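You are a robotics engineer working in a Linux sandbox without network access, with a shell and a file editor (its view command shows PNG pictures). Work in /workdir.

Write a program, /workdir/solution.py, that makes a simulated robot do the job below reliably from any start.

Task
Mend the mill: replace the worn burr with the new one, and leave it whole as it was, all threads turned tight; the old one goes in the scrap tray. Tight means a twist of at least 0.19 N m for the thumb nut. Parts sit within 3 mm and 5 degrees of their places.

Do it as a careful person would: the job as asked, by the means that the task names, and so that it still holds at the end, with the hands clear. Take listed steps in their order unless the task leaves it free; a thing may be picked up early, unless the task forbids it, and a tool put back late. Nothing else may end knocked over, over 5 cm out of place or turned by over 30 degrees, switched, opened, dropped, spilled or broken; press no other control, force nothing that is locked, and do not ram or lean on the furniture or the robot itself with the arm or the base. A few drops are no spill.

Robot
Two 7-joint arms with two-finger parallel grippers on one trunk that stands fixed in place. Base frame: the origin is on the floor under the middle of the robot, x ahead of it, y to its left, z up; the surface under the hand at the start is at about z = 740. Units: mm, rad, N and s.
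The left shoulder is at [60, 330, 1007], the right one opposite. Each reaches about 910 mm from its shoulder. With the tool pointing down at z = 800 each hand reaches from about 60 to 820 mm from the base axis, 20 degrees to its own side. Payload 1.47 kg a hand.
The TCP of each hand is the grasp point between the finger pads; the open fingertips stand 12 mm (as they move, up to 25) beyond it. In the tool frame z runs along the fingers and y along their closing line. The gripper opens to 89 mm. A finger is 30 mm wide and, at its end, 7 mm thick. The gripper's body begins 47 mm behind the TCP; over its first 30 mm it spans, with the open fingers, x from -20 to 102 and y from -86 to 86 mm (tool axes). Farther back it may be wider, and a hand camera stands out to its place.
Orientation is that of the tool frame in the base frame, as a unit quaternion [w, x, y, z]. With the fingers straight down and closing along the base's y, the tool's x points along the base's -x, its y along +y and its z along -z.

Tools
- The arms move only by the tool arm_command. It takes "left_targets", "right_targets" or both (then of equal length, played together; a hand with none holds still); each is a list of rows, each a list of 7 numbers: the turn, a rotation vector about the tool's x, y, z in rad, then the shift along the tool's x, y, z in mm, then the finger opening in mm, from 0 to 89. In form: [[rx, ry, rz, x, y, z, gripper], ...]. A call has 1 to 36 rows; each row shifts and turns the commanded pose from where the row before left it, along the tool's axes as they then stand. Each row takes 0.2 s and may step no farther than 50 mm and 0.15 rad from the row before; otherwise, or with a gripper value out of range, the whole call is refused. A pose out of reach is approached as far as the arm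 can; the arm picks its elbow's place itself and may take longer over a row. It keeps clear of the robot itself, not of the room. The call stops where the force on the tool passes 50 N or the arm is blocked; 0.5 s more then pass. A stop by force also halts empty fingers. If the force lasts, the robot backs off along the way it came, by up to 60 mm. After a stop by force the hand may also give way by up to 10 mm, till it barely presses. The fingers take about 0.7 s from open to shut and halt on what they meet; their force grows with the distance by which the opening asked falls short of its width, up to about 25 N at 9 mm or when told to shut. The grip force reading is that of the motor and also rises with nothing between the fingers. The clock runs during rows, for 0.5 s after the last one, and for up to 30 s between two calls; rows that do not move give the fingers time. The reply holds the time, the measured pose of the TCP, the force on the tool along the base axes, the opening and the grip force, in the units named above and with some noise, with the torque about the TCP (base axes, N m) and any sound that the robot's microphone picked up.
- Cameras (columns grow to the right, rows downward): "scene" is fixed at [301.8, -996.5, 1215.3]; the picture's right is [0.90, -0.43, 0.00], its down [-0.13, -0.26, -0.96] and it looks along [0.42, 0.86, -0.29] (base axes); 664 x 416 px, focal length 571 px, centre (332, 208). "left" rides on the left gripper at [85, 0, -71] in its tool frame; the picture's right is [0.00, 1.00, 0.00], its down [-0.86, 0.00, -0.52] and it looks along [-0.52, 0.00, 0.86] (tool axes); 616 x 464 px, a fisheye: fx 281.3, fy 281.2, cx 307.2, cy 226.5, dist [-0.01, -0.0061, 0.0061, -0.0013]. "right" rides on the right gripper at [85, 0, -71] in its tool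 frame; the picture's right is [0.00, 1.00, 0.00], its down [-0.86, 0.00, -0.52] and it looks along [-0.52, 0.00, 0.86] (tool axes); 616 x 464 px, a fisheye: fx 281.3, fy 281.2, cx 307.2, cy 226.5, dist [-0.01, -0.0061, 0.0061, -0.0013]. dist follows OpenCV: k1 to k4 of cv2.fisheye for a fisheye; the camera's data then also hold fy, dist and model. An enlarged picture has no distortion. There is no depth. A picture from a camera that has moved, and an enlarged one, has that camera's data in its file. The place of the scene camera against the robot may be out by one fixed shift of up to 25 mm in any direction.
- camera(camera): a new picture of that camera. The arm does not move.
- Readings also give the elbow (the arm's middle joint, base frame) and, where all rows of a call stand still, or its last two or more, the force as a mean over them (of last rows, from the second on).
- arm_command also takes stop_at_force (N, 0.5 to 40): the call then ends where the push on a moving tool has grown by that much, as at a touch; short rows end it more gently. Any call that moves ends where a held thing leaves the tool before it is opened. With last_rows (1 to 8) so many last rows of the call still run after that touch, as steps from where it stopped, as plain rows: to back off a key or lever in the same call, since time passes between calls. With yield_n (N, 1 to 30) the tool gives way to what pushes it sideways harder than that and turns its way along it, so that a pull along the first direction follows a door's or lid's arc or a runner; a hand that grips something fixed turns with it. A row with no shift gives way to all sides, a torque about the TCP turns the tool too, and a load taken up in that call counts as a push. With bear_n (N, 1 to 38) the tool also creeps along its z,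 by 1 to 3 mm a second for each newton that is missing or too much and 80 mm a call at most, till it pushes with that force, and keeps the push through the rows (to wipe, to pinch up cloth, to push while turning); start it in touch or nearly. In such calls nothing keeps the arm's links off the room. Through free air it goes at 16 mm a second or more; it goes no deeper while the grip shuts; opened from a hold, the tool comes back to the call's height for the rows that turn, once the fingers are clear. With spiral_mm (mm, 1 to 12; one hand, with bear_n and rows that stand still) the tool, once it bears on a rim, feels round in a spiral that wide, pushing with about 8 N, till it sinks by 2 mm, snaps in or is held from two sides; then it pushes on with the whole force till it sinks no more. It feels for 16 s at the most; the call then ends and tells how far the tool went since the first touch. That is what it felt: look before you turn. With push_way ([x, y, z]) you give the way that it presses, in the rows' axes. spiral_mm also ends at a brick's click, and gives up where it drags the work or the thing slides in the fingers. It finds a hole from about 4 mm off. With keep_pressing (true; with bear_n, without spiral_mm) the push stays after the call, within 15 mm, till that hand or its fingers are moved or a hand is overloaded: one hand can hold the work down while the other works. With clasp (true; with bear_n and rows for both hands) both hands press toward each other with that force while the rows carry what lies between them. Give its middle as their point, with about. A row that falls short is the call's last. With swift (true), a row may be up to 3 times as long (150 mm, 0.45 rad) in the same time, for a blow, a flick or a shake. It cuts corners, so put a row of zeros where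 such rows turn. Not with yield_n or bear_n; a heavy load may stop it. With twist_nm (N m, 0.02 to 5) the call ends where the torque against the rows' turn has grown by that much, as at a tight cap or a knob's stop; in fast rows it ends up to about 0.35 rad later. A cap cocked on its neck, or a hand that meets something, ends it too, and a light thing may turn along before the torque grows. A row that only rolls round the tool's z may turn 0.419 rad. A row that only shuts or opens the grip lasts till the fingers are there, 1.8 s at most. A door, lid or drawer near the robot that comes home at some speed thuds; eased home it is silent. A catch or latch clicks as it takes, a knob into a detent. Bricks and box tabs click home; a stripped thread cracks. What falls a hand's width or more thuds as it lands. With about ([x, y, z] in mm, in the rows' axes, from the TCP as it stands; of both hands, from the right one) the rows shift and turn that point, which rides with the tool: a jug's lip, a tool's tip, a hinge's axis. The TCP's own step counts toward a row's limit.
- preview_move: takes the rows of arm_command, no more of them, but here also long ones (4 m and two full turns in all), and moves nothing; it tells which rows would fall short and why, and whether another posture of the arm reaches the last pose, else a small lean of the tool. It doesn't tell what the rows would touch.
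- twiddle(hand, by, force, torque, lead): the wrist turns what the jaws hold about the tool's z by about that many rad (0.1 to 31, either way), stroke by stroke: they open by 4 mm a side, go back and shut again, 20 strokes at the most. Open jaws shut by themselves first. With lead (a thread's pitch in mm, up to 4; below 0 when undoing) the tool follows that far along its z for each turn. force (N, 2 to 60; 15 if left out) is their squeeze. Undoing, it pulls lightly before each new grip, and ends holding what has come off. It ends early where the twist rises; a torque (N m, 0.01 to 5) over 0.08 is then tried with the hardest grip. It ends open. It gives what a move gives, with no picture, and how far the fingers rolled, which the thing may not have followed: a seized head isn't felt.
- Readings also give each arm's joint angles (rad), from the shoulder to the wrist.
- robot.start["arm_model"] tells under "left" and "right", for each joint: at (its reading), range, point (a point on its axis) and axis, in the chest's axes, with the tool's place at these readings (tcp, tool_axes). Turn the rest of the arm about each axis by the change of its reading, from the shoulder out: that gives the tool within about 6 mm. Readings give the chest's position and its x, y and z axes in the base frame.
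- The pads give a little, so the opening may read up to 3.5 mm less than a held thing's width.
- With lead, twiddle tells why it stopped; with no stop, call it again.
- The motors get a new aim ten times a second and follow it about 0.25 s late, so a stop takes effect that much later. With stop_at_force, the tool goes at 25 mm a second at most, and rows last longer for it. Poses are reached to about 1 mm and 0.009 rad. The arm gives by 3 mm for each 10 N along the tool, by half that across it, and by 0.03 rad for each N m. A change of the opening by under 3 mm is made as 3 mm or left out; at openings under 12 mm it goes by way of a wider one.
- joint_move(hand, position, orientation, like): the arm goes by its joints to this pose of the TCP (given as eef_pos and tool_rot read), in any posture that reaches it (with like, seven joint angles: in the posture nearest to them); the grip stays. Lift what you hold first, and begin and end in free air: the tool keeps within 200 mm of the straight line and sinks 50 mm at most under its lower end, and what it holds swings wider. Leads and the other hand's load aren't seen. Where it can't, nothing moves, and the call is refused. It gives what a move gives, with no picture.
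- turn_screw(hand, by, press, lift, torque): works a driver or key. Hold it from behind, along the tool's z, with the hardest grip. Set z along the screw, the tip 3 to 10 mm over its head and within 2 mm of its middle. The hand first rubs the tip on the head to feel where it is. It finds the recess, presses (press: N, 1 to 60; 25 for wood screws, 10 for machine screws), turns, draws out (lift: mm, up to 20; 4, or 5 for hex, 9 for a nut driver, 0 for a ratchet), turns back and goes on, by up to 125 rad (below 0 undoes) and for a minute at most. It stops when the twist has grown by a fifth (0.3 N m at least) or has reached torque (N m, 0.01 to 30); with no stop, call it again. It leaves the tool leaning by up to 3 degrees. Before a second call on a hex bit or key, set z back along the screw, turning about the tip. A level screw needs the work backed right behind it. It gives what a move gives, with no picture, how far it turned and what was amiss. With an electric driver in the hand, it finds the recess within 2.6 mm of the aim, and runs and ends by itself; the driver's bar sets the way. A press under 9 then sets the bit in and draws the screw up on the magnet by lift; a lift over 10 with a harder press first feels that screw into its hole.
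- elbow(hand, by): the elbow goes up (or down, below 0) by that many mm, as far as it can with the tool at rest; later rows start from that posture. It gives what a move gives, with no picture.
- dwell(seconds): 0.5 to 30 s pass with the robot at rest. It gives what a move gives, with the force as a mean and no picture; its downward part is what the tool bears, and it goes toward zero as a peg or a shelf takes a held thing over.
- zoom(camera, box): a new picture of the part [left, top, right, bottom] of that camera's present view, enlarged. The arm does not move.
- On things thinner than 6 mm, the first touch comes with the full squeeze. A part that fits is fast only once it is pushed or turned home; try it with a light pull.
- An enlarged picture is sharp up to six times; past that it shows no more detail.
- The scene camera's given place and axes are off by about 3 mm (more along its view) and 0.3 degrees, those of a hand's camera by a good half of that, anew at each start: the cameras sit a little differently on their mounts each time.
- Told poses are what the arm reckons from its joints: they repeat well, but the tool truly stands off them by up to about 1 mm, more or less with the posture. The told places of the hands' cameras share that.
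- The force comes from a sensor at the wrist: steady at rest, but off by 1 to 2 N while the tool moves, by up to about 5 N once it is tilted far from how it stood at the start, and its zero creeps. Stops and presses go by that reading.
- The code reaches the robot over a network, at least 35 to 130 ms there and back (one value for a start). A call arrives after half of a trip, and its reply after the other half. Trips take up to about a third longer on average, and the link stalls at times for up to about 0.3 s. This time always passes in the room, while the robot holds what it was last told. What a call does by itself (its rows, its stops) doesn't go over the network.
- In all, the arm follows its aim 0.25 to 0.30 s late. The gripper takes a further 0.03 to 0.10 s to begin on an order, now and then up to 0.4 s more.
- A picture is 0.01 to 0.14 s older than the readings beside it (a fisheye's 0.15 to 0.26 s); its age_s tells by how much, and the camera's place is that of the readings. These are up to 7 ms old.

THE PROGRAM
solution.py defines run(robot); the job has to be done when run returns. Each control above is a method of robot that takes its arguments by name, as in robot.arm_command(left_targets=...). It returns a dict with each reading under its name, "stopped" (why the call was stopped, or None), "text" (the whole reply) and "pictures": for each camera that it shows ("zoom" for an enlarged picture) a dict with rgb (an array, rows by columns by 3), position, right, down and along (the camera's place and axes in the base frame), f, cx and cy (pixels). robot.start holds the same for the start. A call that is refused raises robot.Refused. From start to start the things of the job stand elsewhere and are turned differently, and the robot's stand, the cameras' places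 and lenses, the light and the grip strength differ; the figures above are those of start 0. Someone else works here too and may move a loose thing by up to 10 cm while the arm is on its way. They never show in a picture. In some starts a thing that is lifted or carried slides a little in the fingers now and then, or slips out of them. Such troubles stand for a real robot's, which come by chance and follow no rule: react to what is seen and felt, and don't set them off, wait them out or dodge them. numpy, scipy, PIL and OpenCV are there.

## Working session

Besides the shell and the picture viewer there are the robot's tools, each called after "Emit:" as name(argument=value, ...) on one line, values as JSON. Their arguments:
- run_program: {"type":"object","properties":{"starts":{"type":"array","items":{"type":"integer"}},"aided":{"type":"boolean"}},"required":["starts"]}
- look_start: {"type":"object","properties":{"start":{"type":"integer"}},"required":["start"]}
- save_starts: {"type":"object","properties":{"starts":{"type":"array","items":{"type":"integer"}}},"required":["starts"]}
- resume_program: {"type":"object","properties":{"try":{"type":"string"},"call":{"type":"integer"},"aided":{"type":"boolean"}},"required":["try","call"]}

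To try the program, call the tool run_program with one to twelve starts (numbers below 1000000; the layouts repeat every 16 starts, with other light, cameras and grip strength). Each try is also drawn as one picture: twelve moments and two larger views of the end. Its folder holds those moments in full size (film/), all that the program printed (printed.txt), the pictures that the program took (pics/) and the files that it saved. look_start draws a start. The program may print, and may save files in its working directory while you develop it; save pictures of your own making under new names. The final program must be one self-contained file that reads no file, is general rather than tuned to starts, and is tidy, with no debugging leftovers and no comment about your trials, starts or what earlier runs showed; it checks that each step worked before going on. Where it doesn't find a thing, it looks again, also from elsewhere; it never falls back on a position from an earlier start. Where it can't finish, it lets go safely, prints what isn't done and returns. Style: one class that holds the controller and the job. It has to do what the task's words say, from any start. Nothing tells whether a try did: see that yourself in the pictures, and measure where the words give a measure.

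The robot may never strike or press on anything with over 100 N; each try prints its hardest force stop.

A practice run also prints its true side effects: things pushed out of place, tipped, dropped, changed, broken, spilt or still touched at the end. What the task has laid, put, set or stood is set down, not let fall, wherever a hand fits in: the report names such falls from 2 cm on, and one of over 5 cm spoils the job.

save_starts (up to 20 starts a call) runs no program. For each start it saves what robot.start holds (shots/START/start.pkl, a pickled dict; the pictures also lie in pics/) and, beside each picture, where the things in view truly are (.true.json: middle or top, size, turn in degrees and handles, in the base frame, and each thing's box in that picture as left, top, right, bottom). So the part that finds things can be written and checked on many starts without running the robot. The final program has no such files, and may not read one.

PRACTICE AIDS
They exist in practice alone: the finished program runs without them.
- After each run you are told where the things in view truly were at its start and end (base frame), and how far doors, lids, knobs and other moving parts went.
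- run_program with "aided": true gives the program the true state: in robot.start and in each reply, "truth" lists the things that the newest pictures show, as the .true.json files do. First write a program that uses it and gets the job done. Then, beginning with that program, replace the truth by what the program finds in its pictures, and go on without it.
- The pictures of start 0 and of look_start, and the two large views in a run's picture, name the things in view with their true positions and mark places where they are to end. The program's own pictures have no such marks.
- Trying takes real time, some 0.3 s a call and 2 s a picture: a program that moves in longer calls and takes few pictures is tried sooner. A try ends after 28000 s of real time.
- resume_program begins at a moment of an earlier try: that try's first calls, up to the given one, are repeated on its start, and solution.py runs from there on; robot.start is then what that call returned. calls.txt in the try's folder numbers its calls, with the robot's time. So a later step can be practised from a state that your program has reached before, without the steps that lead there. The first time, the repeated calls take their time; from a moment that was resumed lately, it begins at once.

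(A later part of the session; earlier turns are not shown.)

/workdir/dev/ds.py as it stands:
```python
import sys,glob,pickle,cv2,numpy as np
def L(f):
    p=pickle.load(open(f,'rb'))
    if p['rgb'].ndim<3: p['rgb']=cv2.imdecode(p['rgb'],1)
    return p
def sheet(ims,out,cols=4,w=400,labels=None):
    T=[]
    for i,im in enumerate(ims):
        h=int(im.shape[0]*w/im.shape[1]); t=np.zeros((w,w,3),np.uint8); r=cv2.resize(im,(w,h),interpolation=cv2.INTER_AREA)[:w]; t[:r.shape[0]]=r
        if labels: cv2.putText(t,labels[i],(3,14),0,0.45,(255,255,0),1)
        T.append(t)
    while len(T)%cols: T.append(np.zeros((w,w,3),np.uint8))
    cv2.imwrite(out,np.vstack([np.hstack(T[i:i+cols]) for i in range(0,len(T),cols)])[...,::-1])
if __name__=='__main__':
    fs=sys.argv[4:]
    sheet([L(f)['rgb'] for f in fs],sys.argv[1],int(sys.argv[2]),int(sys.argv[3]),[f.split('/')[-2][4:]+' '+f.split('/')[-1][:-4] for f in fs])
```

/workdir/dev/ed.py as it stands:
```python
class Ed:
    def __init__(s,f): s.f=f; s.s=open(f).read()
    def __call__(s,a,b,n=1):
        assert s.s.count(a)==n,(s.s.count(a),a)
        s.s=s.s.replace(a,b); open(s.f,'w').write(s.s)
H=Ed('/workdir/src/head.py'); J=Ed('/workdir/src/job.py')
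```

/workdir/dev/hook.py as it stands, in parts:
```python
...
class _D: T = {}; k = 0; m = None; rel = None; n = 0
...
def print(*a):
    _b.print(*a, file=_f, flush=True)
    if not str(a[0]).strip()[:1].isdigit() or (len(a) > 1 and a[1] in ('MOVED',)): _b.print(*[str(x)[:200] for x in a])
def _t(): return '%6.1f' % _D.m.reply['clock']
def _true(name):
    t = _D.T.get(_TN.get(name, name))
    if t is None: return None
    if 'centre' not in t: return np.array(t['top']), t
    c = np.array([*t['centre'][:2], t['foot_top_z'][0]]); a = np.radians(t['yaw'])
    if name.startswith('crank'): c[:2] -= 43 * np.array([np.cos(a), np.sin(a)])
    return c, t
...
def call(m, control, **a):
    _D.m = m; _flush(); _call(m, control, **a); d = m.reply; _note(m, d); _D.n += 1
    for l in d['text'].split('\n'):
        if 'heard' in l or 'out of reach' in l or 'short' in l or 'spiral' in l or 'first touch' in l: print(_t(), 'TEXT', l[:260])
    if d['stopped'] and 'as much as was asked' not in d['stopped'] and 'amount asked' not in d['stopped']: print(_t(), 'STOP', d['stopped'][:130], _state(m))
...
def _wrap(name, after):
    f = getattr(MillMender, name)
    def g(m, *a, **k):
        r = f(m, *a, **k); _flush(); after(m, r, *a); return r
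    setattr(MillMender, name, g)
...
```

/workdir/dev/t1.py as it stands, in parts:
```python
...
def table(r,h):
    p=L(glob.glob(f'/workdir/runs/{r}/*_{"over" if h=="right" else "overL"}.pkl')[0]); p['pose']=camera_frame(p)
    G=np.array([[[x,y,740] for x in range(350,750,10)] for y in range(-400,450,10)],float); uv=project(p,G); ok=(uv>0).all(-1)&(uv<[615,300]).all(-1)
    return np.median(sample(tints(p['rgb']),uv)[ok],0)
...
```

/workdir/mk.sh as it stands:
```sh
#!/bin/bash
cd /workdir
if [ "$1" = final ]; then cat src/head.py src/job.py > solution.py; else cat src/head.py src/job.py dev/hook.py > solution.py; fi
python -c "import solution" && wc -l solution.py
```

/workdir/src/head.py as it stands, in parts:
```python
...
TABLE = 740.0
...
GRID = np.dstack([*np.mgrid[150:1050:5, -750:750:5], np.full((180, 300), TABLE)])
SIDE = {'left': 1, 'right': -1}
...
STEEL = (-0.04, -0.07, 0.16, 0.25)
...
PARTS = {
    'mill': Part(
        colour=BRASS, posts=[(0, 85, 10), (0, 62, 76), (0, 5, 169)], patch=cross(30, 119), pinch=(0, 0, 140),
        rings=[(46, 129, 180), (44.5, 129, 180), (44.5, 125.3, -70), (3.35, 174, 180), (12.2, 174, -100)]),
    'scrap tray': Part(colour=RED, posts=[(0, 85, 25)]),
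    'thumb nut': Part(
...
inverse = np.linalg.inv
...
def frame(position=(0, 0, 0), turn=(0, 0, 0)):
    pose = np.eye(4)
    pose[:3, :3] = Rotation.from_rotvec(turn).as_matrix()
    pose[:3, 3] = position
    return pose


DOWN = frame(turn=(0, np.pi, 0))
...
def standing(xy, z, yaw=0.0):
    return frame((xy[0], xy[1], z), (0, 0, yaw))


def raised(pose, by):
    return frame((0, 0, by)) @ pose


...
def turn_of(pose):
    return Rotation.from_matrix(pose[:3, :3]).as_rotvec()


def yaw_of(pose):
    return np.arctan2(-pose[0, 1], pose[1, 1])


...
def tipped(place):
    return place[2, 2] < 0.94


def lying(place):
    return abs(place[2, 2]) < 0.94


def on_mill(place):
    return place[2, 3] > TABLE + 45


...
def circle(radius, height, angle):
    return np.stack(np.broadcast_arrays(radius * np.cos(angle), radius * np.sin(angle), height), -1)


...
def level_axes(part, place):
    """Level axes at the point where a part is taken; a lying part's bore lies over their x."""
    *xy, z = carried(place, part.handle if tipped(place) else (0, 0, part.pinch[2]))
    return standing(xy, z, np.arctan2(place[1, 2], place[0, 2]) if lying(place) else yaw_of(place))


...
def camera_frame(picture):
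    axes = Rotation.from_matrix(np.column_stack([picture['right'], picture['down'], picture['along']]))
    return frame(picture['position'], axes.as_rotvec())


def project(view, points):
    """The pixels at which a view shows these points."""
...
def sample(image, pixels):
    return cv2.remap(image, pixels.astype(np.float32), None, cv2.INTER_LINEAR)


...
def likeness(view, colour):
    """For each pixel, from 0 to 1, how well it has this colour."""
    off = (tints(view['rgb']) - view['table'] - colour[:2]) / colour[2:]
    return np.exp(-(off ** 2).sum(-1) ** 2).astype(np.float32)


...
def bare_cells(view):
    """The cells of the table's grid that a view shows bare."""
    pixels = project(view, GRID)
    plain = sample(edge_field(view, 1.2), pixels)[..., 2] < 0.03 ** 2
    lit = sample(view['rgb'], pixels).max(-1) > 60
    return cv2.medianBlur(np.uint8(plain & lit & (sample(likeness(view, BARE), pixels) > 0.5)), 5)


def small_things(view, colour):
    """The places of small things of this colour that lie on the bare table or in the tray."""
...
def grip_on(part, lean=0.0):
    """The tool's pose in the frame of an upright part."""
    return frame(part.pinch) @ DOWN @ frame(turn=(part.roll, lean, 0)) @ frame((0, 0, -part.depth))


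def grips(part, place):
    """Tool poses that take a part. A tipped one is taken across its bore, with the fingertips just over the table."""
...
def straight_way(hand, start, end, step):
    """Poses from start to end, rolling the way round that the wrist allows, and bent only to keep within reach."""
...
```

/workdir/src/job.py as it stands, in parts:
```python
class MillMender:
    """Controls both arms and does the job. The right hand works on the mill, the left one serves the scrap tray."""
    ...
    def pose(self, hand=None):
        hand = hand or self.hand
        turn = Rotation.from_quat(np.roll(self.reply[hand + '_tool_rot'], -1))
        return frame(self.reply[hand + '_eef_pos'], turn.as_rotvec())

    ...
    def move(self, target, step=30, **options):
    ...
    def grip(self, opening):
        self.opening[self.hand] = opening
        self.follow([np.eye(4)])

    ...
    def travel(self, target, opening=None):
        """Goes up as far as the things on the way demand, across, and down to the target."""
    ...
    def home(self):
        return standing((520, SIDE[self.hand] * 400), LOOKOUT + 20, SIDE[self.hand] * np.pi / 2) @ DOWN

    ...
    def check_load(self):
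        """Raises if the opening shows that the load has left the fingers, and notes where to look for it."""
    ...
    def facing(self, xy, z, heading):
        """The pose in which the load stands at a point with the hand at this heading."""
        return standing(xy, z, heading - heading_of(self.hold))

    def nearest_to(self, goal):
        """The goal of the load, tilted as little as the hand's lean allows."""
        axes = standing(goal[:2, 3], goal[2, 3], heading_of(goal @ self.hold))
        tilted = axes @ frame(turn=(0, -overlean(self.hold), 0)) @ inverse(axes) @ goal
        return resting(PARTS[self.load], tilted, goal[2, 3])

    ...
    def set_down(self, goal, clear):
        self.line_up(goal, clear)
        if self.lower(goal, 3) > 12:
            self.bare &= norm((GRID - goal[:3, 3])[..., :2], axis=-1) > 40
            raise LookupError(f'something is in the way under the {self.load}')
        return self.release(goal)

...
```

```bash
cd /workdir/dev && cat > /tmp/e2.py <<'E'
from ed import *
H('''        roll=np.radians(38), heading=np.radians(170), gap=26, width=(4, 13)),''',
  '''        roll=np.radians(38), heading=np.radians(170), gap=26, width=(4, 13), rests=[(79, 0, 0)], handle=(0, 0, 30)),''')
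H('''    """Tool poses that take a part. A tipped one is taken across its bore, with the fingertips just over the table."""
    axes = level_axes(part, place)
    x, y, z = axes[:3, 3]
    two_ways = lying(place) or part.lines
    for heading in yaw_of(axes) + np.array([0, np.pi]) if two_ways else np.radians(np.arange(0, 360, 10)):
        for lean in np.radians((-20, -10, 0, 15, 30) if tipped(place) else part.leans):
            if tipped(place):
                back = 25 + (TABLE + 2 + 15 * abs(np.sin(lean)) - z) / np.cos(lean)
                yield standing((x, y), z, heading) @ DOWN @ frame(turn=(0, lean, 0)) @ frame((0, 0, -back))
            else:
                yield standing((x, y), place[2, 3], heading) @ grip_on(part, lean)
''','''    """Tool poses that take a part. A tipped one is taken by its upper wall, or else across its bore."""
    axes = level_axes(part, place)
    x, y, z = axes[:3, 3]
    two_ways = lying(place) or part.lines
    headings = yaw_of(axes) + np.array([0, np.pi]) if two_ways else np.radians(np.arange(0, 360, 10))
    if not tipped(place):
        for heading, lean in product(headings, np.radians(part.leans)):
            yield standing((x, y), place[2, 3], heading) @ grip_on(part, lean)
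    elif part.roll:
        for turn in np.linspace(-0.6, 0.6, 5):
            yield place @ frame(turn=(0, 0, turn)) @ grip_on(part)
    else:
        for heading, lean in product(headings, np.radians([-20, -10, 0, 15, 30])):
            back = FINGERTIP + (TABLE + 2 + 15 * abs(np.sin(lean)) - z) / np.cos(lean)
            yield standing((x, y), z, heading) @ DOWN @ frame(turn=(0, lean, 0)) @ frame((0, 0, -back))
''')
H('''from dataclasses import dataclass
''','''from dataclasses import dataclass
from itertools import product
''')
H('''STROKE = 2.0 ''','''FINGERTIP = 25                  # how far the fingers end beyond the TCP
STROKE = 2.0 ''')
H('''def from_shoulder(hand, pose):''','''def steps_along(way):
    return [inverse(here) @ there for here, there in zip(way, way[1:])]


def from_shoulder(hand, pose):''')
J('''    def follow(self, steps, **options):
        """Moves the hand by steps given in its own axes; tells whether it got through them unstopped."""
        hand = self.hand
        rows = [np.round([*turn_of(step), *step[:3, 3], self.opening[hand]], 6).tolist() for step in steps]
        for first in range(0, len(rows), 36):
            self.call('arm_command', **{hand + '_targets': rows[first:first + 36]}, **options)
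''','''    def targets(self, hand, steps):
        return {hand + '_targets': [np.round([*turn_of(step), *step[:3, 3], self.opening[hand]], 6).tolist()
                                    for step in steps]}

    def first_reached(self, options):
        """The first pair of a hand and a pose that the robot can come to from above; failing that, the first."""
        for hand, tool in options[:30]:
            *way, above = straight_way(hand, self.aim[hand], raised(tool, 80), 30)
            preview = self.robot.preview_move(**self.targets(hand, steps_along([*way[::3], above, tool])))
            if 'fall short' not in preview['text']:
                return hand, tool
        return options[0]

    def follow(self, steps, **options):
        """Moves the hand by steps given in its own axes; tells whether it got through them unstopped."""
        hand = self.hand
        for first in range(0, len(steps), 36):
            self.call('arm_command', **self.targets(hand, steps[first:first + 36]), **options)
''')
J('''        free = self.follow([inverse(here) @ there for here, there in zip(way, way[1:])], **options)''',
  '''        free = self.follow(steps_along(way), **options)''')
J('''        self.call('joint_move', hand=hand, position=home[:3, 3].tolist(), orientation=orientation.tolist(),
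                  like=[float(angle) for angle in like])
        self.aim[hand] = self.pose()
''','''        for _ in range(2):
            try:
                self.call('joint_move', hand=hand, position=home[:3, 3].tolist(), orientation=orientation.tolist(),
                          like=[float(angle) for angle in like])
                break
            except self.robot.Refused:
                self.move(home)
                self.call('elbow', hand=hand, by=300)
        self.aim[hand] = self.pose()
''')
J('''        return raised(self.at['mill'], PARTS[name].seat)
''','''        """The pose of a part on the mill. The crank points as the mill's x does; a round part faces the hand."""
        mill, part = self.at['mill'], PARTS[name]
        return standing(mill[:2, 3], TABLE + part.seat, yaw_of(mill) if part.lines else -part.heading)
''')
J('''        return min(((taker, tool) for taker in ([hand] if on_mill(place) else SIDE) for tool in grips(part, place)),
                   key=cost)
''','''        return self.first_reached(sorted(product([hand] if on_mill(place) else SIDE, grips(part, place)), key=cost))
''')
J('''        self.set_down(min(sorted(goals, key=distance)[:500], key=cost), 25)
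''','''        goals = sorted(sorted(goals, key=distance)[:500], key=cost)[:30]
        options = [(hand, self.nearest_to(goal) @ self.hold) for goal in goals]
        self.set_down(goals[self.first_reached(options)], 25)
''')
J('''        """The first pair of a hand and a pose that the robot can come to from above; failing that, the first."""
        for hand, tool in options[:30]:''','''        """The number of the first pair of a hand and a pose that the robot can come to from above, else 0."""
        for number, (hand, tool) in enumerate(options[:30]):''')
J('''                return hand, tool
        return options[0]
''','''                return number
        return 0
''')
J('''        return self.first_reached(sorted(product([hand] if on_mill(place) else SIDE, grips(part, place)), key=cost))
''','''        options = sorted(product([hand] if on_mill(place) else SIDE, grips(part, place)), key=cost)
        return options[self.first_reached(options)]
''')
E
PYTHONPATH=. python /tmp/e2.py; cat >> hook.py <<'E'
_wrap('first_reached', lambda m, r, o: r and print(_t(), '   PREVIEW skipped', r))
E
cd .. && ./mk.sh; grep -n "(z < 25)\|(25 - z)" src/head.py
```

```text
1256 solution.py
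351:    hidden = ((abs(x) < 13) & (z < 25) & (y > 0) & (y < 8 + (25 - z) / 2)).any(0)
```

```bash
cd /workdir && cat > dev/inject.py <<'E'


# ---- dev: injected drops ----
_LAY = {655: 0, 709: 1, 736: 2, 534: 3, 667: 4, 749: 5, 443: 6, 607: 7, 591: 8, 821: 9, 630: 11, 662: 12, 627: 13, 641: 14, 615: 15}
_SCEN = SCENARIOS
class _I: todo = None; count = {}
_take = MillMender.take
def take(m, name, hand):
    _take(m, name, hand)
    if _I.todo is None:
        x = [t for t in m.robot.start['truth'] if t['name'] == 'new burr']
        x = int(round(x[0]['centre'][0] if x else _D.T['new burr']['centre'][0]))
        _I.todo = list(_SCEN.get(_LAY.get(x, 10), []))
    _I.count[name] = _I.count.get(name, 0) + 1
    if _I.todo and _I.todo[0][0] == name and _I.count[name] >= _I.todo[0][1]:
        _, _, where, z, turn = _I.todo.pop(0)
        xy = m.at['mill'][:2, 3] + where
        goal = m.facing(xy, z, -PARTS[name].heading)
        m.travel(raised(goal, 10) @ m.hold)
        m.move(frame(goal[:3, 3], np.radians(turn)) @ frame(-goal[:3, 3]) @ goal @ m.hold)
        m.grip(70); m.call('dwell', seconds=2); m.grip(0)
        print('DROPPED', name, _true(name)[1]['centre'], _true(name)[1]['yaw'], _true(name)[1]['tilt'])
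        m.check_load()
MillMender.take = take
E
cat > mki.sh <<'E'
#!/bin/bash
cd /workdir; (cat src/head.py src/job.py dev/hook.py; echo "SCENARIOS = $1"; cat dev/inject.py) > solution.py; python -c "import solution" && wc -l solution.py
E
chmod +x mki.sh
./mki.sh "{0: [('hopper',1,(-180,-150),830,(0,50,0))], 1: [('hopper',2,(-180,-100),830,(-60,0,0))], 3: [('thumb nut',1,(-25,10),925,(0,0,0))], 4: [('crank',1,(-30,-5),925,(0,0,0))], 5: [('new burr',1,(-30,-20),925,(0,0,0))], 6: [('hopper',1,(-40,-15),925,(0,0,0))]}"
```

```text
1281 solution.py
```

Emit:
run_program(starts=[0,1,3,4,5,6], aided=true)

```text
start 0: the program ran to its end; ended at 611 s after 359 calls; force stops 0; side effects: none; picture: runs/029_start0/film.png
truly, at the start (base frame, mm): new burr middle [655.0, -271.0, 763.0], turned -21.0 degrees; brass hopper middle [680.0, -110.0, 839.0], turned -90.0 degrees; mill crank middle [680.0, -153.0, 902.0], turned -90.0 degrees; thumb nut middle [680.0, -110.0, 905.0], turned -90.0 degrees; worn burr middle [680.0, -110.0, 828.0], turned -90.0 degrees; scrap top [583.0, 268.0, 744.0], turned -121.0 degrees
truly, at the end (base frame, mm): new burr middle [680.0, -110.0, 828.0], turned -19.0 degrees; brass hopper middle [679.0, -110.0, 839.0], turned 84.0 degrees; mill crank middle [679.0, -153.0, 902.0], turned -91.0 degrees; thumb nut middle [680.0, -110.0, 905.0], turned -29.0 degrees; worn burr middle [585.0, 267.0, 767.0], turned -90.0 degrees; scrap top [583.0, 268.0, 744.0], turned -121.0 degrees; scrap tray middle [583.0, 268.0, 752.0], turned -121.0 degrees
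 204.9 MOVED mill crank [523.0, -218.0, 759.0] -> [ 529. -230.  759.] -82.0 0
DROPPED hopper [538.0, -269.0, 773.0] -104.0 5
Trying again: the hopper is not in the fingers.
The mill is mended.

start 1: the program ran to its end; ended at 602 s after 350 calls; force stops 0; side effects: none; picture: runs/029_start1/film.png
truly, at the start (base frame, mm): new burr middle [709.0, -311.0, 763.0], turned 55.0 degrees; brass hopper middle [630.0, -110.0, 839.0], turned -90.0 degrees; mill crank middle [630.0, -153.0, 902.0], turned -90.0 degrees; thumb nut middle [630.0, -110.0, 905.0], turned -90.0 degrees; worn burr middle [630.0, -110.0, 828.0], turned -90.0 degrees; scrap top [536.0, 254.0, 744.0], turned -85.0 degrees; scrap tray middle [536.0, 254.0, 752.0], turned -85.0 degrees
truly, at the end (base frame, mm): new burr middle [630.0, -110.0, 828.0], turned 126.0 degrees; brass hopper middle [452.0, -231.0, 773.0], turned -89.0 degrees; mill crank middle [450.0, -193.0, 759.0], turned -90.0 degrees; thumb nut middle [475.0, -51.0, 748.0], turned -6.0 degrees; worn burr middle [538.0, 255.0, 767.0], turned -90.0 degrees; scrap top [536.0, 254.0, 744.0], turned -85.0 degrees; scrap tray middle [536.0, 254.0, 752.0], turned -85.0 degrees
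 272.3 MOVED worn burr [550.0, 50.0, 763.0] -> [572.  60. 763.] -88.0 0
 273.6 MOVED worn burr [572.0, 60.0, 763.0] -> [615.  81. 763.] -85.0 0
Trying again: the worn burr is not where it was.
DROPPED hopper [452.0, -231.0, 773.0] -89.0 5
Trying again: the hopper is not in the fingers.
 594.3 MOVED corner post [555.0, 867.0, 800.0] -> [605. 867. 800.] -90.0 0
 594.3 MOVED corner post [605.0, 867.0, 800.0] -> [555. 867. 800.] -90.0 0
 595.4 MOVED corner post [555.0, 867.0, 800.0] -> [605. 867. 800.] -90.0 0
 595.4 MOVED corner post [605.0, 867.0, 800.0] -> [555. 867. 800.] -90.0 0
Stopped: the hopper is nowhere to be seen. Not done: fit the hopper, fit the crank, fit the thumb nut.

start 3: the program ran to its end; ended at 321 s after 182 calls; force stops 0; side effects: none; picture: runs/029_start3/film.png
truly, at the start (base frame, mm): new burr middle [534.0, -170.0, 763.0], turned 54.0 degrees; brass hopper middle [630.0, -60.0, 839.0], turned -90.0 degrees; mill crank middle [630.0, -103.0, 902.0], turned -90.0 degrees; thumb nut middle [630.0, -60.0, 905.0], turned -90.0 degrees; worn burr middle [630.0, -60.0, 828.0], turned -90.0 degrees; scrap top [622.0, 381.0, 744.0], turned -87.0 degrees
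truly, at the end (base frame, mm): new burr middle [534.0, -170.0, 763.0], turned 54.0 degrees; brass hopper middle [630.0, -60.0, 839.0], turned -90.0 degrees; mill crank middle [630.0, -104.0, 899.0], turned -90.0 degrees; thumb nut middle [613.0, -49.0, 858.0], turned -96.0 degrees; scrap top [622.0, 381.0, 744.0], turned -87.0 degrees; scrap tray middle [622.0, 381.0, 752.0], turned -87.0 degrees; leaflet middle [865.0, -378.0, 873.0], turned -97.0 degrees
DROPPED thumb nut [613.0, -49.0, 858.0] -96.0 58
Trying again: the thumb nut is not in the fingers.
Stopped: the thumb nut is nowhere to be seen. Not done: take off the thumb nut, take off the crank, take off the hopper, take off the worn burr, put the worn burr in the scrap tray, fit the new burr,

start 4: the program ran to its end; ended at 2253 s after 1319 calls; force stops 0; side effects: none; picture: runs/029_start4/film.png
truly, at the start (base frame, mm): new burr middle [667.0, -224.0, 763.0], turned 15.0 degrees; brass hopper middle [630.0, -10.0, 839.0], turned -90.0 degrees; mill crank middle [630.0, -53.0, 902.0], turned -90.0 degrees; thumb nut middle [630.0, -10.0, 905.0], turned -90.0 degrees; worn burr middle [630.0, -10.0, 828.0], turned -90.0 degrees; scrap top [562.0, 375.0, 744.0], turned -68.0 degrees
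truly, at the end (base frame, mm): new burr middle [766.0, -150.0, 757.0], turned -47.0 degrees; brass hopper middle [349.0, -24.0, 770.0], turned 81.0 degrees; mill crank middle [474.0, -106.0, 759.0], turned 90.0 degrees; thumb nut middle [474.0, 50.0, 748.0], turned -55.0 degrees; worn burr middle [562.0, 378.0, 767.0], turned -80.0 degrees; scrap top [562.0, 375.0, 744.0], turned -68.0 degrees; scrap tray middle [562.0, 375.0, 752.0], turned -68.0 degrees; leaflet middle [873.0, -258.0, 873.0], turned -96.0 degrees
DROPPED crank [557.0, -201.0, 759.0] 71.0 0
Trying again: the crank is not in the fingers.
Trying again: the hopper is not in the fingers.
 281.3 MOVED brass hopper [350.0, -25.0, 775.0] -> [351. -10. 770.] -128.0 0
Trying again: the hopper is not in the fingers.
Trying again: the worn burr is not in the fingers.
Trying again: the new burr is not in the fingers.
Trying again: the right hand was stopped on its way.
Trying again: the right hand was stopped on its way.
Trying again: the right hand was stopped on its way.
Trying again: the right hand was stopped on its way.
Trying again: the right hand was stopped on its way.
Stopped: the new burr is nowhere to be seen. Not done: fit the new burr, fit the hopper, fit the crank, fit the thumb nut.

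start 5: the program ran to its end; ended at 682 s after 387 calls; force stops 0; side effects: none; picture: runs/029_start5/film.png
truly, at the start (base frame, mm): new burr middle [749.0, -268.0, 763.0], turned 0.0 degrees; brass hopper middle [630.0, -60.0, 839.0], turned -90.0 degrees; mill crank middle [630.0, -103.0, 902.0], turned -90.0 degrees; thumb nut middle [630.0, -60.0, 905.0], turned -90.0 degrees; worn burr middle [630.0, -60.0, 828.0], turned -90.0 degrees; scrap top [596.0, 277.0, 744.0], turned -113.0 degrees
truly, at the end (base frame, mm): new burr middle [630.0, -60.0, 828.0], turned 162.0 degrees; brass hopper middle [630.0, -59.0, 839.0], turned -93.0 degrees; mill crank middle [630.0, -103.0, 902.0], turned -91.0 degrees; thumb nut middle [630.0, -60.0, 905.0], turned -102.0 degrees; worn burr middle [597.0, 276.0, 767.0], turned -90.0 degrees; scrap top [596.0, 277.0, 744.0], turned -113.0 degrees; scrap tray middle [596.0, 277.0, 752.0], turned -113.0 degrees
Trying again: the crank is not in the fingers.
DROPPED new burr [368.0, -167.0, 763.0] 163.0 0
Trying again: the new burr is not in the fingers.
The mill is mended.

start 6: the program ran to its end; ended at 378 s after 236 calls; force stops 0; side effects: ml hopper is still touched; picture: runs/029_start6/film.png
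truly, at the start (base frame, mm): new burr middle [443.0, -148.0, 763.0], turned -129.0 degrees; brass hopper middle [630.0, -60.0, 839.0], turned -90.0 degrees; mill crank middle [630.0, -103.0, 902.0], turned -90.0 degrees; thumb nut middle [630.0, -60.0, 905.0], turned -90.0 degrees; worn burr middle [630.0, -60.0, 828.0], turned -90.0 degrees; scrap top [628.0, 373.0, 744.0], turned -125.0 degrees
truly, at the end (base frame, mm): new burr middle [443.0, -148.0, 763.0], turned -129.0 degrees; brass hopper middle [173.0, -137.0, 770.0], turned -105.0 degrees; mill crank middle [600.0, -291.0, 759.0], turned -90.0 degrees; thumb nut middle [474.0, 2.0, 748.0], turned -51.0 degrees; worn burr middle [630.0, -60.0, 828.0], turned -90.0 degrees; scrap top [628.0, 373.0, 744.0], turned -125.0 degrees; scrap tray middle [628.0, 373.0, 752.0], turned -125.0 degrees; leaflet middle [827.0, -311.0, 873.0], turned -84.0 degrees
DROPPED hopper [168.0, -137.0, 770.0] -105.0 180
Trying again: the hopper is not in the fingers.
Stopped: the hopper is nowhere to be seen. Not done: take off the hopper, take off the worn burr, put the worn burr in the scrap tray, fit the new burr, fit the hopper, fit the crank, fit the thumb nu
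```

```bash
cd /workdir; grep -h "STOP\|SLID" runs/029_start4/log.txt | cut -c1-250 | head -20; sed -n '/Trying again: the new burr is not in/,$p' runs/029_start4/log.txt | cut -c1-215 | grep -v "STOP" | head -48; echo; sed -n '/DROPPED/,$p' runs/029_start1/log.txt | cut -c1-215 | head -12
```

```text
 164.3 SLID crank [-42.6  -0.6   9.4] [-185.3  -43.1  193.5] tilt 0 [557.0, -201.0, 759.0] r p [600.6 -15.3 952. ] ln -0 tw 1.04 F [ 0.1 -0.2  0. ] T 0.0 o 0.0 q [ 0.3  0.6  0.4  1.3 -0.2  1.3 -0.9]
 280.3 SLID hopper [ -0.  -15.   51.5] [ -0.5  32.2 114.6] tilt 8 [350.0, -25.0, 775.0] r p [357.8 -69.6 885.1] ln 0 tw -0.54 F [-0.5 -0.4  0.9] T -0.04 o 0.0 q [ 0.  -0.2  0.4  2.6  1.1  0.9 -0.5]
 280.3 STOP stopped in row 20 (right hand): the held thing left the tool; the commanded pose is now the measured one r p [357.8 -69.6 885.1] ln 0 tw -0.54 F [-0.5 -0.4  0.9] T -0.04 o 0.0 q [ 0.  -0.2  0.4  2.6  1.1  0.9 -0.5]
 322.5 SLID hopper [ -0.5 -15.8  56.1] [-12.6 -11.1  79.8] tilt 0 [335.0, -14.0, 770.0] r p [357.7 -68.7 826. ] ln -0 tw -0.55 F [-0.3  0.4  0.8] T 0.01 o 0.0 q [-0.  -0.   0.5  2.6  1.2  0.7 -0.7]
 322.5 STOP stopped in row 10 (right hand): the held thing left the tool; the commanded pose is now the measured one r p [357.7 -68.7 826. ] ln -0 tw -0.55 F [-0.3  0.4  0.8] T 0.01 o 0.0 q [-0.  -0.   0.5  2.6  1.2  0.7 -0.7]
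 400.6 SLID worn burr [ 0.5 -0.2 36.5] [ 0.6 -0.5 41.7] tilt 0 [425.0, 150.0, 939.0] r p [425.7 149.6 980.7] ln -0 tw 0.65 F [ 0.2 -0.5 -2.5] T -0.02 o 20.8 q [ 0.5  0.5  0.7  1.4 -0.3  1.3 -0.5]
 440.7 SLID worn burr [-0.7 -0.8 37.5] [61.8 29.3 88.3] tilt 0 [455.0, 181.0, 763.0] l p [484.4 242.9 851.2] ln 0 tw -1.37 F [ 0.1 -0.4  0.1] T 0.0 o 0.0 q [ 0.   0.1  0.2  2.3 -0.   0.7 -1.4]
 440.7 STOP stopped in row 4 (left hand): the held thing left the tool; the commanded pose is now the measured one l p [484.4 242.9 851.2] ln 0 tw -1.37 F [ 0.1 -0.4  0.1] T 0.0 o 0.0 q [ 0.   0.1  0.2  2.3 -0.   0.7 -1.4]
 516.6 SLID new burr [ 1.3  0.1 36. ] [ 75.6  96.4 223.2] tilt 106 [765.0, -150.0, 757.0] r p [ 668.1 -225.6  980. ] ln 0 tw 1.40 F [ 0.1 -0.6 -0.1] T -0.02 o 0.0 q [-0.1  0.5  0.3  1.3 -0.2  1.3 -1.3]
 516.6 STOP stopped in row 6 (right hand): the held thing left the tool; the commanded pose is now the measured one r p [ 668.1 -225.6  980. ] ln 0 tw 1.40 F [ 0.1 -0.6 -0.1] T -0.02 o 0.0 q [-0.1  0.5  0.3  1.3 -0.2  1.3 -1.3]
Trying again: the new burr is not in the fingers.
 521.2    45 find_around new burr span 130 score 0.31 at [ 770.8 -136.8  740. ] tilt 0 d [-87.9 103.3   0. ] [ 0.  0. -0.] cerr [ 4.8 13.2  6. ] tilt 107
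 521.2    could_lie new burr [ 483.6 -107.7] False 315
 521.2    could_lie new burr [621.9 -61.3] False 94
 524.2    46 find_around new burr span 130 score 0.25 at [ 771.6 -309.3  740. ] tilt 0 d [ 10.2 121.5   0. ] [ 0.  0. -0.] cerr [   5.6 -159.3    6. ] tilt 107
 528.2    47 find_around new burr span 130 score 0.70 at [ 476.  -140.5  740. ] tilt 0 d [ 6.9 -5.9  0. ] [ 0.  0. -0.] cerr [-290.     9.5    6. ] tilt 107
 528.2    48 find new burr span 3 score 0.48 at [ 476.1 -140.8  740. ] tilt 0 d [0.1 0.  0. ] [0. 0. 0.] cerr [-289.9    9.2    6. ] tilt 107 alt 0:0.48 110:0.21
 528.2    could_lie new burr [384.4 -14.8] False 312
 528.2    could_lie new burr [474.5  36. ] False 313
 528.2    could_lie new burr [ 477.2 -102. ] False 314
 537.3    49 find_around new burr span 130 score 0.42 at [346.1 -11.5 740. ] tilt 0 d [-30.7  64.7   0. ] [ 0.  0. -0.] cerr [-419.9  138.5    6. ] tilt 107
 537.3    50 find new burr span 3 score 0.46 at [393.6 -61.6 762.5] tilt 105 d [-2.8 -3.1 -1. ] [-2.5  3.9 -0.5] cerr [-388.   104.1   -0.5] tilt 107 alt 0:0.36 100:0.46 110:0.44
 537.3    could_lie new burr [360.3   8.8] False 311
 537.3    could_lie new burr [468.9  50.8] False 313
 537.3    could_lie new burr [471.5 -97.1] False 317
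 545.6    51 find_around new burr span 130 score 0.43 at [349.   -6.2 740. ] tilt 0 d [30.2 47.7  0. ] [ 0.  0. -0.] cerr [-417.   143.8    6. ] tilt 107
 545.6    52 find new burr span 3 score 0.37 at [397.9 -58.1 765.6] tilt 109 d [ 1.2 11.3  2.1] [13.1 -2.6  5.3] cerr [-386.9  102.7    1. ] tilt 107 alt 0:0.32 110:0.37
 545.6    could_lie new burr [355.7   4.6] False 313
 545.6    could_lie new burr [920.8   7.8] False 312
 545.6    could_lie new burr [470.8  55. ] False 309
 545.6    could_lie new burr [472.6 -98.5] False 314
 556.0    53 find_around new burr span 130 score 0.40 at [589.3 -55.1 740. ] tilt 0 d [-45.3 -60.4   0. ] [ 0.  0. -0.] cerr [-176.7   94.9    6. ] tilt 107
 556.0    54 find new burr span 3 score 0.56 at [574.3 -43.6 759.9] tilt 102 d [ 0.  -0.2 -0. ] [-0.1 -0.  -0. ] cerr [-169.2  106.6   -1.8] tilt 107 alt 0:0.33 100:0.56 110:0.55
 556.0    could_lie new burr [574.3 -43.6] False 152
 556.0    could_lie new burr [1006.   152.9] False 302
 556.0    could_lie new burr [355.1 -17.3] False 313
 556.0    could_lie new burr [485.1  43.6] False 312
 556.0    could_lie new burr [ 483.3 -105.7] False 313
 565.1    55 find_around new burr span 130 score 0.59 at [ 804.1 -365.4  740. ] tilt 0 d [ 65.1 -46.4   0. ] [ 0.  0. -0.] cerr [  38.1 -215.4    6. ] tilt 107
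 565.1    56 find new burr span 3 score 0.30 at [ 845.2 -373.9  757.5] tilt 99 d [ 2.3 -1.2  0. ] [-0.8 -2.9 -0.2] cerr [  57.8 -231.7   -3. ] tilt 107 alt 0:0.40 100:0.30 110:0.42
 574.2    57 find_around new burr span 130 score 0.38 at [902.7 -57.3 740. ] tilt 0 d [-42.3  53.    0. ] [ 0.  0. -0.] cerr [136.7  92.7   6. ] tilt 107
 574.2    58 find new burr span 3 score 0.51 at [931.3 -37.1 755. ] tilt 96 d [ 4.4 -0.3  0.5] [-3.  -5.7 -0.6] cerr [165.4  90.   -4.2] tilt 107 alt 0:0.23 100:0.51 110:0.27
 574.2    could_lie new burr [1016.   102.7] False 277
 574.2    could_lie new burr [483.3  47.6] False 315
 574.2    could_lie new burr [ 483.4 -106.1] False 316
 583.6    59 find_around new burr span 130 score 0.06 at [ 535.7 -259.9  740. ] tilt 0 d [-39.4  86.    0. ] [ 0.  0. -0.] cerr [-230.3 -109.9    6. ] tilt 107
 583.6    could_lie new burr [ 476.2 -140.3] False 311
 587.5    60 find_around new burr span 130 score 0.71 at [ 473.1 -137.7  740. ] tilt 0 d [37.8 22.8  0. ] [ 0.  0. -0.] cerr [-292.9   12.3    6. ] tilt 107
 587.5    61 find new burr span 3 score 0.49 at [ 473.4 -138.   740. ] tilt 0 d [-0. -0.  0.] [ 0.  0. -0.] cerr [-292.6   12.     6. ] tilt 107 alt 0:0.49 110:0.27
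 587.5    could_lie new burr [998.5 -62.3] False 314
 587.5    could_lie new burr [380.8  -6.1] False 313
 587.5    could_lie new burr [477.   45.4] False 313
 587.5    could_lie new burr [ 969.6 -174.3] False 131
 587.5    could_lie new burr [ 475.6 -101.3] False 312
 598.4    62 find_around new burr span 130 score 0.18 at [ 761.2 -400.6  740. ] tilt 0 d [-98.6 112.    0. ] [ 0.  0. -0.] cerr [  -4.8 -250.6    6. ] tilt 107
 604.6    63 find_around new burr span 130 score 0.44 at [582.3  47.4 740. ] tilt 0 d [ 52.1 -68.1   0. ] [ 0.  0. -0.] cerr [-183.7  197.4    6. ] tilt 107
 604.6    64 find new burr span 3 score 0.34 at [582.8  48.8 740. ] tilt 0 d [ 0.1 -0.   0. ] [ 0.  0. -0.] cerr [-183.2  198.8    6. ] tilt 107 alt 0:0.35 110:0.34
 604.6    could_lie new burr [356.8 -18.1] False 318

DROPPED hopper [452.0, -231.0, 773.0] -89.0 5
Trying again: the hopper is not in the fingers.
 415.3    39 find_around hopper span 130 score 0.97 at [ 452.  -234.7  740. ] tilt 0 d [ 6.7 24.2 -0. ] [ 0.  0. -0.] err [-0.  -3.7  2. ] yaw -89.0 tilt 5
 415.3    40 find hopper span 3 score 0.89 at [ 452.1 -235.2  740. ] tilt 0 d [ 0. -0.  0.] [0. 0. 0.] err [ 0.1 -4.2  2. ] yaw -89.0 tilt 5 alt 0:0.89 80:0.41
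 415.3    could_lie hopper [ 452.1 -235.2] False 313
 415.3    could_lie hopper [475.3 -50. ] False 313
 415.3    41 find hopper span 3 score 0.88 at [ 451.8 -235.3  740. ] tilt 0 d [-0.2 -0.1  0. ] [0. 0. 0.] err [-0.2 -4.3  2. ] yaw -89.0 tilt 5 alt 0:0.88 80:0.41
 415.3    could_lie hopper [ 451.8 -235.3] False 312
 432.2    42 find_around hopper span 130 score 0.97 at [ 452.8 -233.7  740. ] tilt 0 d [-24.4 -61.7  -0. ] [ 0.  0. -0.] err [ 0.8 -2.7  2. ] yaw -89.0 tilt 5
 432.2    43 find hopper span 3 score 0.85 at [ 452.3 -233.5  740. ] tilt 0 d [ 0.1 -0.  -0. ] [ 0.  0. -0.] err [ 0.3 -2.5  2. ] yaw -89.0 tilt 5 alt 0:0.86 80:0.28
 432.2    could_lie hopper [ 452.3 -233.5] False 315
 432.2    could_lie hopper [ 972.  -410.6] False 2
```

```bash
cd /workdir; grep -B3 -A1 "stopped on its way" runs/029_start4/log.txt | cut -c1-215 | head -24; ls runs/029_start4/pics | wc -l; awk '$2>518 && $2<529' runs/029_start4/calls.txt; ls runs/029_start4/pics | sed -n '95,125p' | tr '\n' ' '; cat dev/t11.py
```

```text
 771.6    96 find_around new burr span 130 score 0.24 at [286.1 619.  740. ] tilt 0 d [-130.  111.    0.] [ 0.  0. -0.] cerr [-479.9  769.     6. ] tilt 107
 771.6    could_lie new burr [167.1 384.1] True 88
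 782.3 TEXT right hand out of reach, approached as far as the arm can: row 24 (row 24: the arm would meet the other arm; short by 26.0 mm and 0.0 rad)
Trying again: the right hand was stopped on its way.
 785.3 UNFOLD r p [ 519.7 -400.5 1060.2] ln 0 tw 1.72 F [ 0.4 -0.5 -0.4] T -0.01 o 88.8 q [-0.2 -0.1  0.   1.8  0.   1.4 -1.7]
--
1017.3    145 find_around new burr span 130 score 0.20 at [144.8 461.9 740. ] tilt 0 d [  2.2 -27.    0. ] [ 0.  0. -0.] cerr [-621.2  611.9    6. ] tilt 107
1017.3    could_lie new burr [164.3 367.1] True 94
1027.2 TEXT right hand out of reach, approached as far as the arm can: row 24 (row 24: the arm would meet the other arm; short by 27.0 mm and 0.0 rad)
Trying again: the right hand was stopped on its way.
1033.3    146 find_around new burr span 130 score 0.30 at [ 770.4 -136.6  740. ] tilt 0 d [-88.1 102.8   0. ] [ 0.  0. -0.] cerr [ 4.4 13.4  6. ] tilt 107
--
1268.5    could_lie new burr [163.9 362.5] True 104
1268.5    could_lie new burr [544.3 373.5] False 2
1278.3 TEXT right hand out of reach, approached as far as the arm can: row 24 (row 24: the arm would meet the other arm; short by 20.0 mm and 0.0 rad)
Trying again: the right hand was stopped on its way.
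1281.7 UNFOLD r p [ 519.8 -399.4 1060.5] ln 0 tw 1.72 F [ 0.6 -0.6 -0.4] T -0.02 o 88.8 q [-0.2 -0.1  0.   1.8  0.   1.4 -1.7]
--
1537.7    could_lie new burr [167.4 353. ] True 113
1537.7    could_lie new burr [544.4 372.6] False 6
1547.5 TEXT right hand out of reach, approached as far as the arm can: row 24 (row 24: the arm would meet the other arm; short by 21.0 mm and 0.0 rad)
Trying again: the right hand was stopped on its way.
1554.4    248 find_around new burr span 130 score 0.31 at [ 770.6 -136.3  740. ] tilt 0 d [-88.4 103.    0. ] [ 0.  0. -0.] cerr [ 4.6 13.7  6. ] tilt 107
--
1260
289 518.7 s arm_command
290 520.1 s arm_command
291 521.2 s dwell
292 521.3 s camera
293 521.4 s zoom
294 523.1 s arm_command
295 524.2 s dwell
296 524.3 s camera
297 524.4 s zoom
298 527.1 s arm_command
299 528.2 s dwell
300 528.2 s camera
301 528.3 s zoom
302 528.9 s zoom
1045_zoom.json 1045_zoom.png 1046_zoom.json 1046_zoom.png 104_zoom.json 104_zoom.png 1050_left.json 1050_left.png 1051_zoom.json 1051_zoom.png 1052_zoom.json 1052_zoom.png 1056_left.json 1056_left.png 1057_zoom.json 1057_zoom.png 1058_zoom.json 1058_zoom.png 1061_left.json 1061_left.png 1062_zoom.json 1062_zoom.png 1063_zoom.json 1063_zoom.png 1064_zoom.json 1064_zoom.png 1067_left.json 1067_left.png 1068_zoom.json 1068_zoom.png 1069_zoom.json from ds import *
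sys.path.insert(0,'../src'); from head import *
import json
np.set_printoptions(precision=0,suppress=True)
TN={'crank':'mill crank'}
ims=[]
for r in sys.argv[1:]:
    last=L(sorted(glob.glob('../runs/%s/*_find_*.pkl'%r))[-1]); name=last['name']; t=np.array(last['truth'][TN.get(name,name)]['centre'])
    hand='left' if name=='worn burr' else 'right'; fs=sorted(glob.glob('../runs/%s/pics/*_zoom.json'%r)); seen=[]; out=[]
    for f in sorted(glob.glob('../runs/%s/pics/*_%s.json'%(r,hand)))[-42:]:
        v=json.load(open(f))
        if v['position'][2]<1080 or any(norm(np.subtract(v['position'],s))<20 for s in seen): continue
        seen.append(v['position']); v['rgb']=cv2.imread(f[:-4]+'png')[...,::-1].copy(); v['pose']=camera_frame(v); v['table']=last['table']
        C=np.array(list(small_things(v,PARTS[name].colour))).reshape(-1,3); d=norm((C-t)[:,:2],axis=1)
        out.append('%d:%s/%d'%(norm((v['pose'][:3,3]-t)[:2]),'%d'%d.min() if len(d) and d.min()<60 else '-',len(d)))
        if len(seen) in(2,6):
            im=v['rgb'].copy()
            for u in project(v,C): cv2.circle(im,tuple(map(int,u)),14,(0,255,0),1)
            ims+=[im,np.dstack([cv2.resize(bare_cells(v)[::-1,::-1]*255,(616,370),interpolation=0)]*3)][:1+(len(seen)==2)]
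    print(r,name,t,' '.join(out))
sheet(ims,'../pics/s1.png',6,310)
```

```bash
cd /workdir/dev && cat > t12.py <<'E'
from ds import *
sys.path.insert(0,'../src'); from head import *
import json
r='../runs/029_start4/'
last=L(sorted(glob.glob(r+'45_*.pkl'))[-1])
ims=[]
for n in (292,296):
    f=r+'pics/%03d_right.json'%n
    v=json.load(open(f)); v['rgb']=cv2.imread(f[:-4]+'png')[...,::-1].copy(); v['pose']=camera_frame(v); v['table']=last['table']
    im=v['rgb'].copy()
    for u in project(v,np.array(list(small_things(v,STEEL)))): cv2.circle(im,tuple(map(int,u)),14,(0,255,0),1)
    px=project(v,GRID)
    m=np.dstack([np.uint8(sample(likeness(v,STEEL),px)>0.3)*255,bare_cells(v)*255,bare_cells(v)*0])
    ims+=[im,cv2.resize(m[::-1,::-1][:, 60:300],(616,464),interpolation=0)]
sheet(ims,'../pics/s1.png',2,616)
E
python t12.py
```

```text
Traceback (most recent call last):
  File "/workdir/dev/t12.py", line 9, in <module>
    v=json.load(open(f)); v['rgb']=cv2.imread(f[:-4]+'png')[...,::-1].copy(); v['pose']=camera_frame(v); v['table']=last['table']
                ~~~~^^^
FileNotFoundError: [Errno 2] No such file or directory: '../runs/029_start4/pics/292_right.json'
```

View /workdir/pics/s1.png

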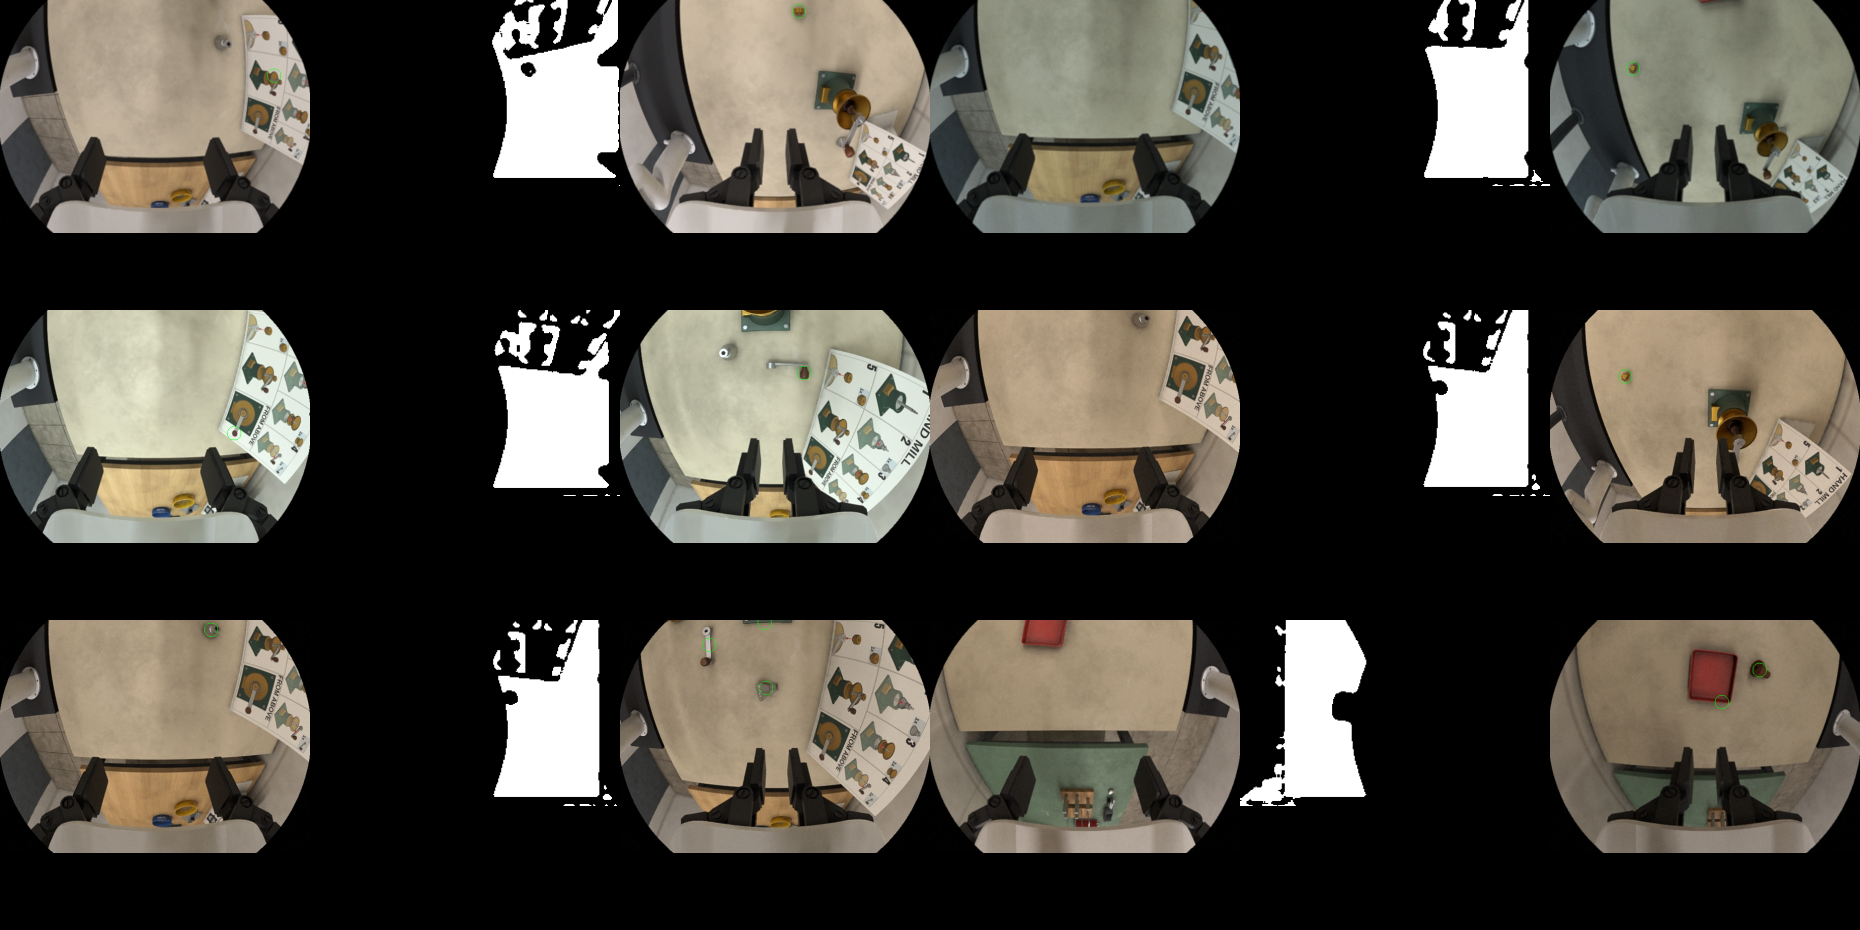

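```bash
cd /workdir/dev && ls ../runs/029_start4/pics | grep -E "^(2[4-9][0-9]|30[0-9])_right.png" | tr '\n' ' '; python - <<'E'
import json,glob
for f in sorted(glob.glob('../runs/029_start4/pics/2[4-9]?_right.json')):
    v=json.load(open(f)); print(f[-14:], v['position'])
E
```

```text
(no output)
```

```bash
cd /workdir/dev && ls ../runs/029_start4/pics | sort -n | awk 'NR<8 || NR%160==0' | tr '\n' ' '; python - <<'E'
import json,glob,os
fs=sorted(glob.glob('../runs/029_start4/pics/*_right.json'),key=lambda f:int(os.path.basename(f).split('_')[0]))
for f in fs:
    v=json.load(open(f))
    if abs(v['position'][0]-665)<30 and abs(v['position'][1]+140)<40: print(os.path.basename(f), v['position'])
E
```

```text
000_left.json 000_left.png 000_right.json 000_right.png 000_scene.json 000_scene.png 003_left.json 359_zoom.png 513_right.png 663_right.png 813_zoom.png 965_zoom.png 1106_zoom.png 1256_left.png 315_right.json [670.0, -141.1, 1110.3]
332_right.json [669.0, -141.2, 1110.9]
489_right.json [668.4, -140.1, 1108.6]
633_right.json [668.7, -141.5, 1108.8]
783_right.json [668.3, -142.6, 1109.3]
950_right.json [668.9, -140.1, 1109.1]
1153_right.json [668.8, -140.9, 1111.7]
```

```bash
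cd /workdir/dev && sed -i 's/for n in (292,296)/for n in (315,319)/' t12.py && ls ../runs/029_start4/pics | grep -E "^3[12]._right.png" | tr '\n' ' ' && python t12.py
```

```text
315_right.png Traceback (most recent call last):
  File "/workdir/dev/t12.py", line 9, in <module>
    v=json.load(open(f)); v['rgb']=cv2.imread(f[:-4]+'png')[...,::-1].copy(); v['pose']=camera_frame(v); v['table']=last['table']
                ~~~~^^^
FileNotFoundError: [Errno 2] No such file or directory: '../runs/029_start4/pics/319_right.json'
```

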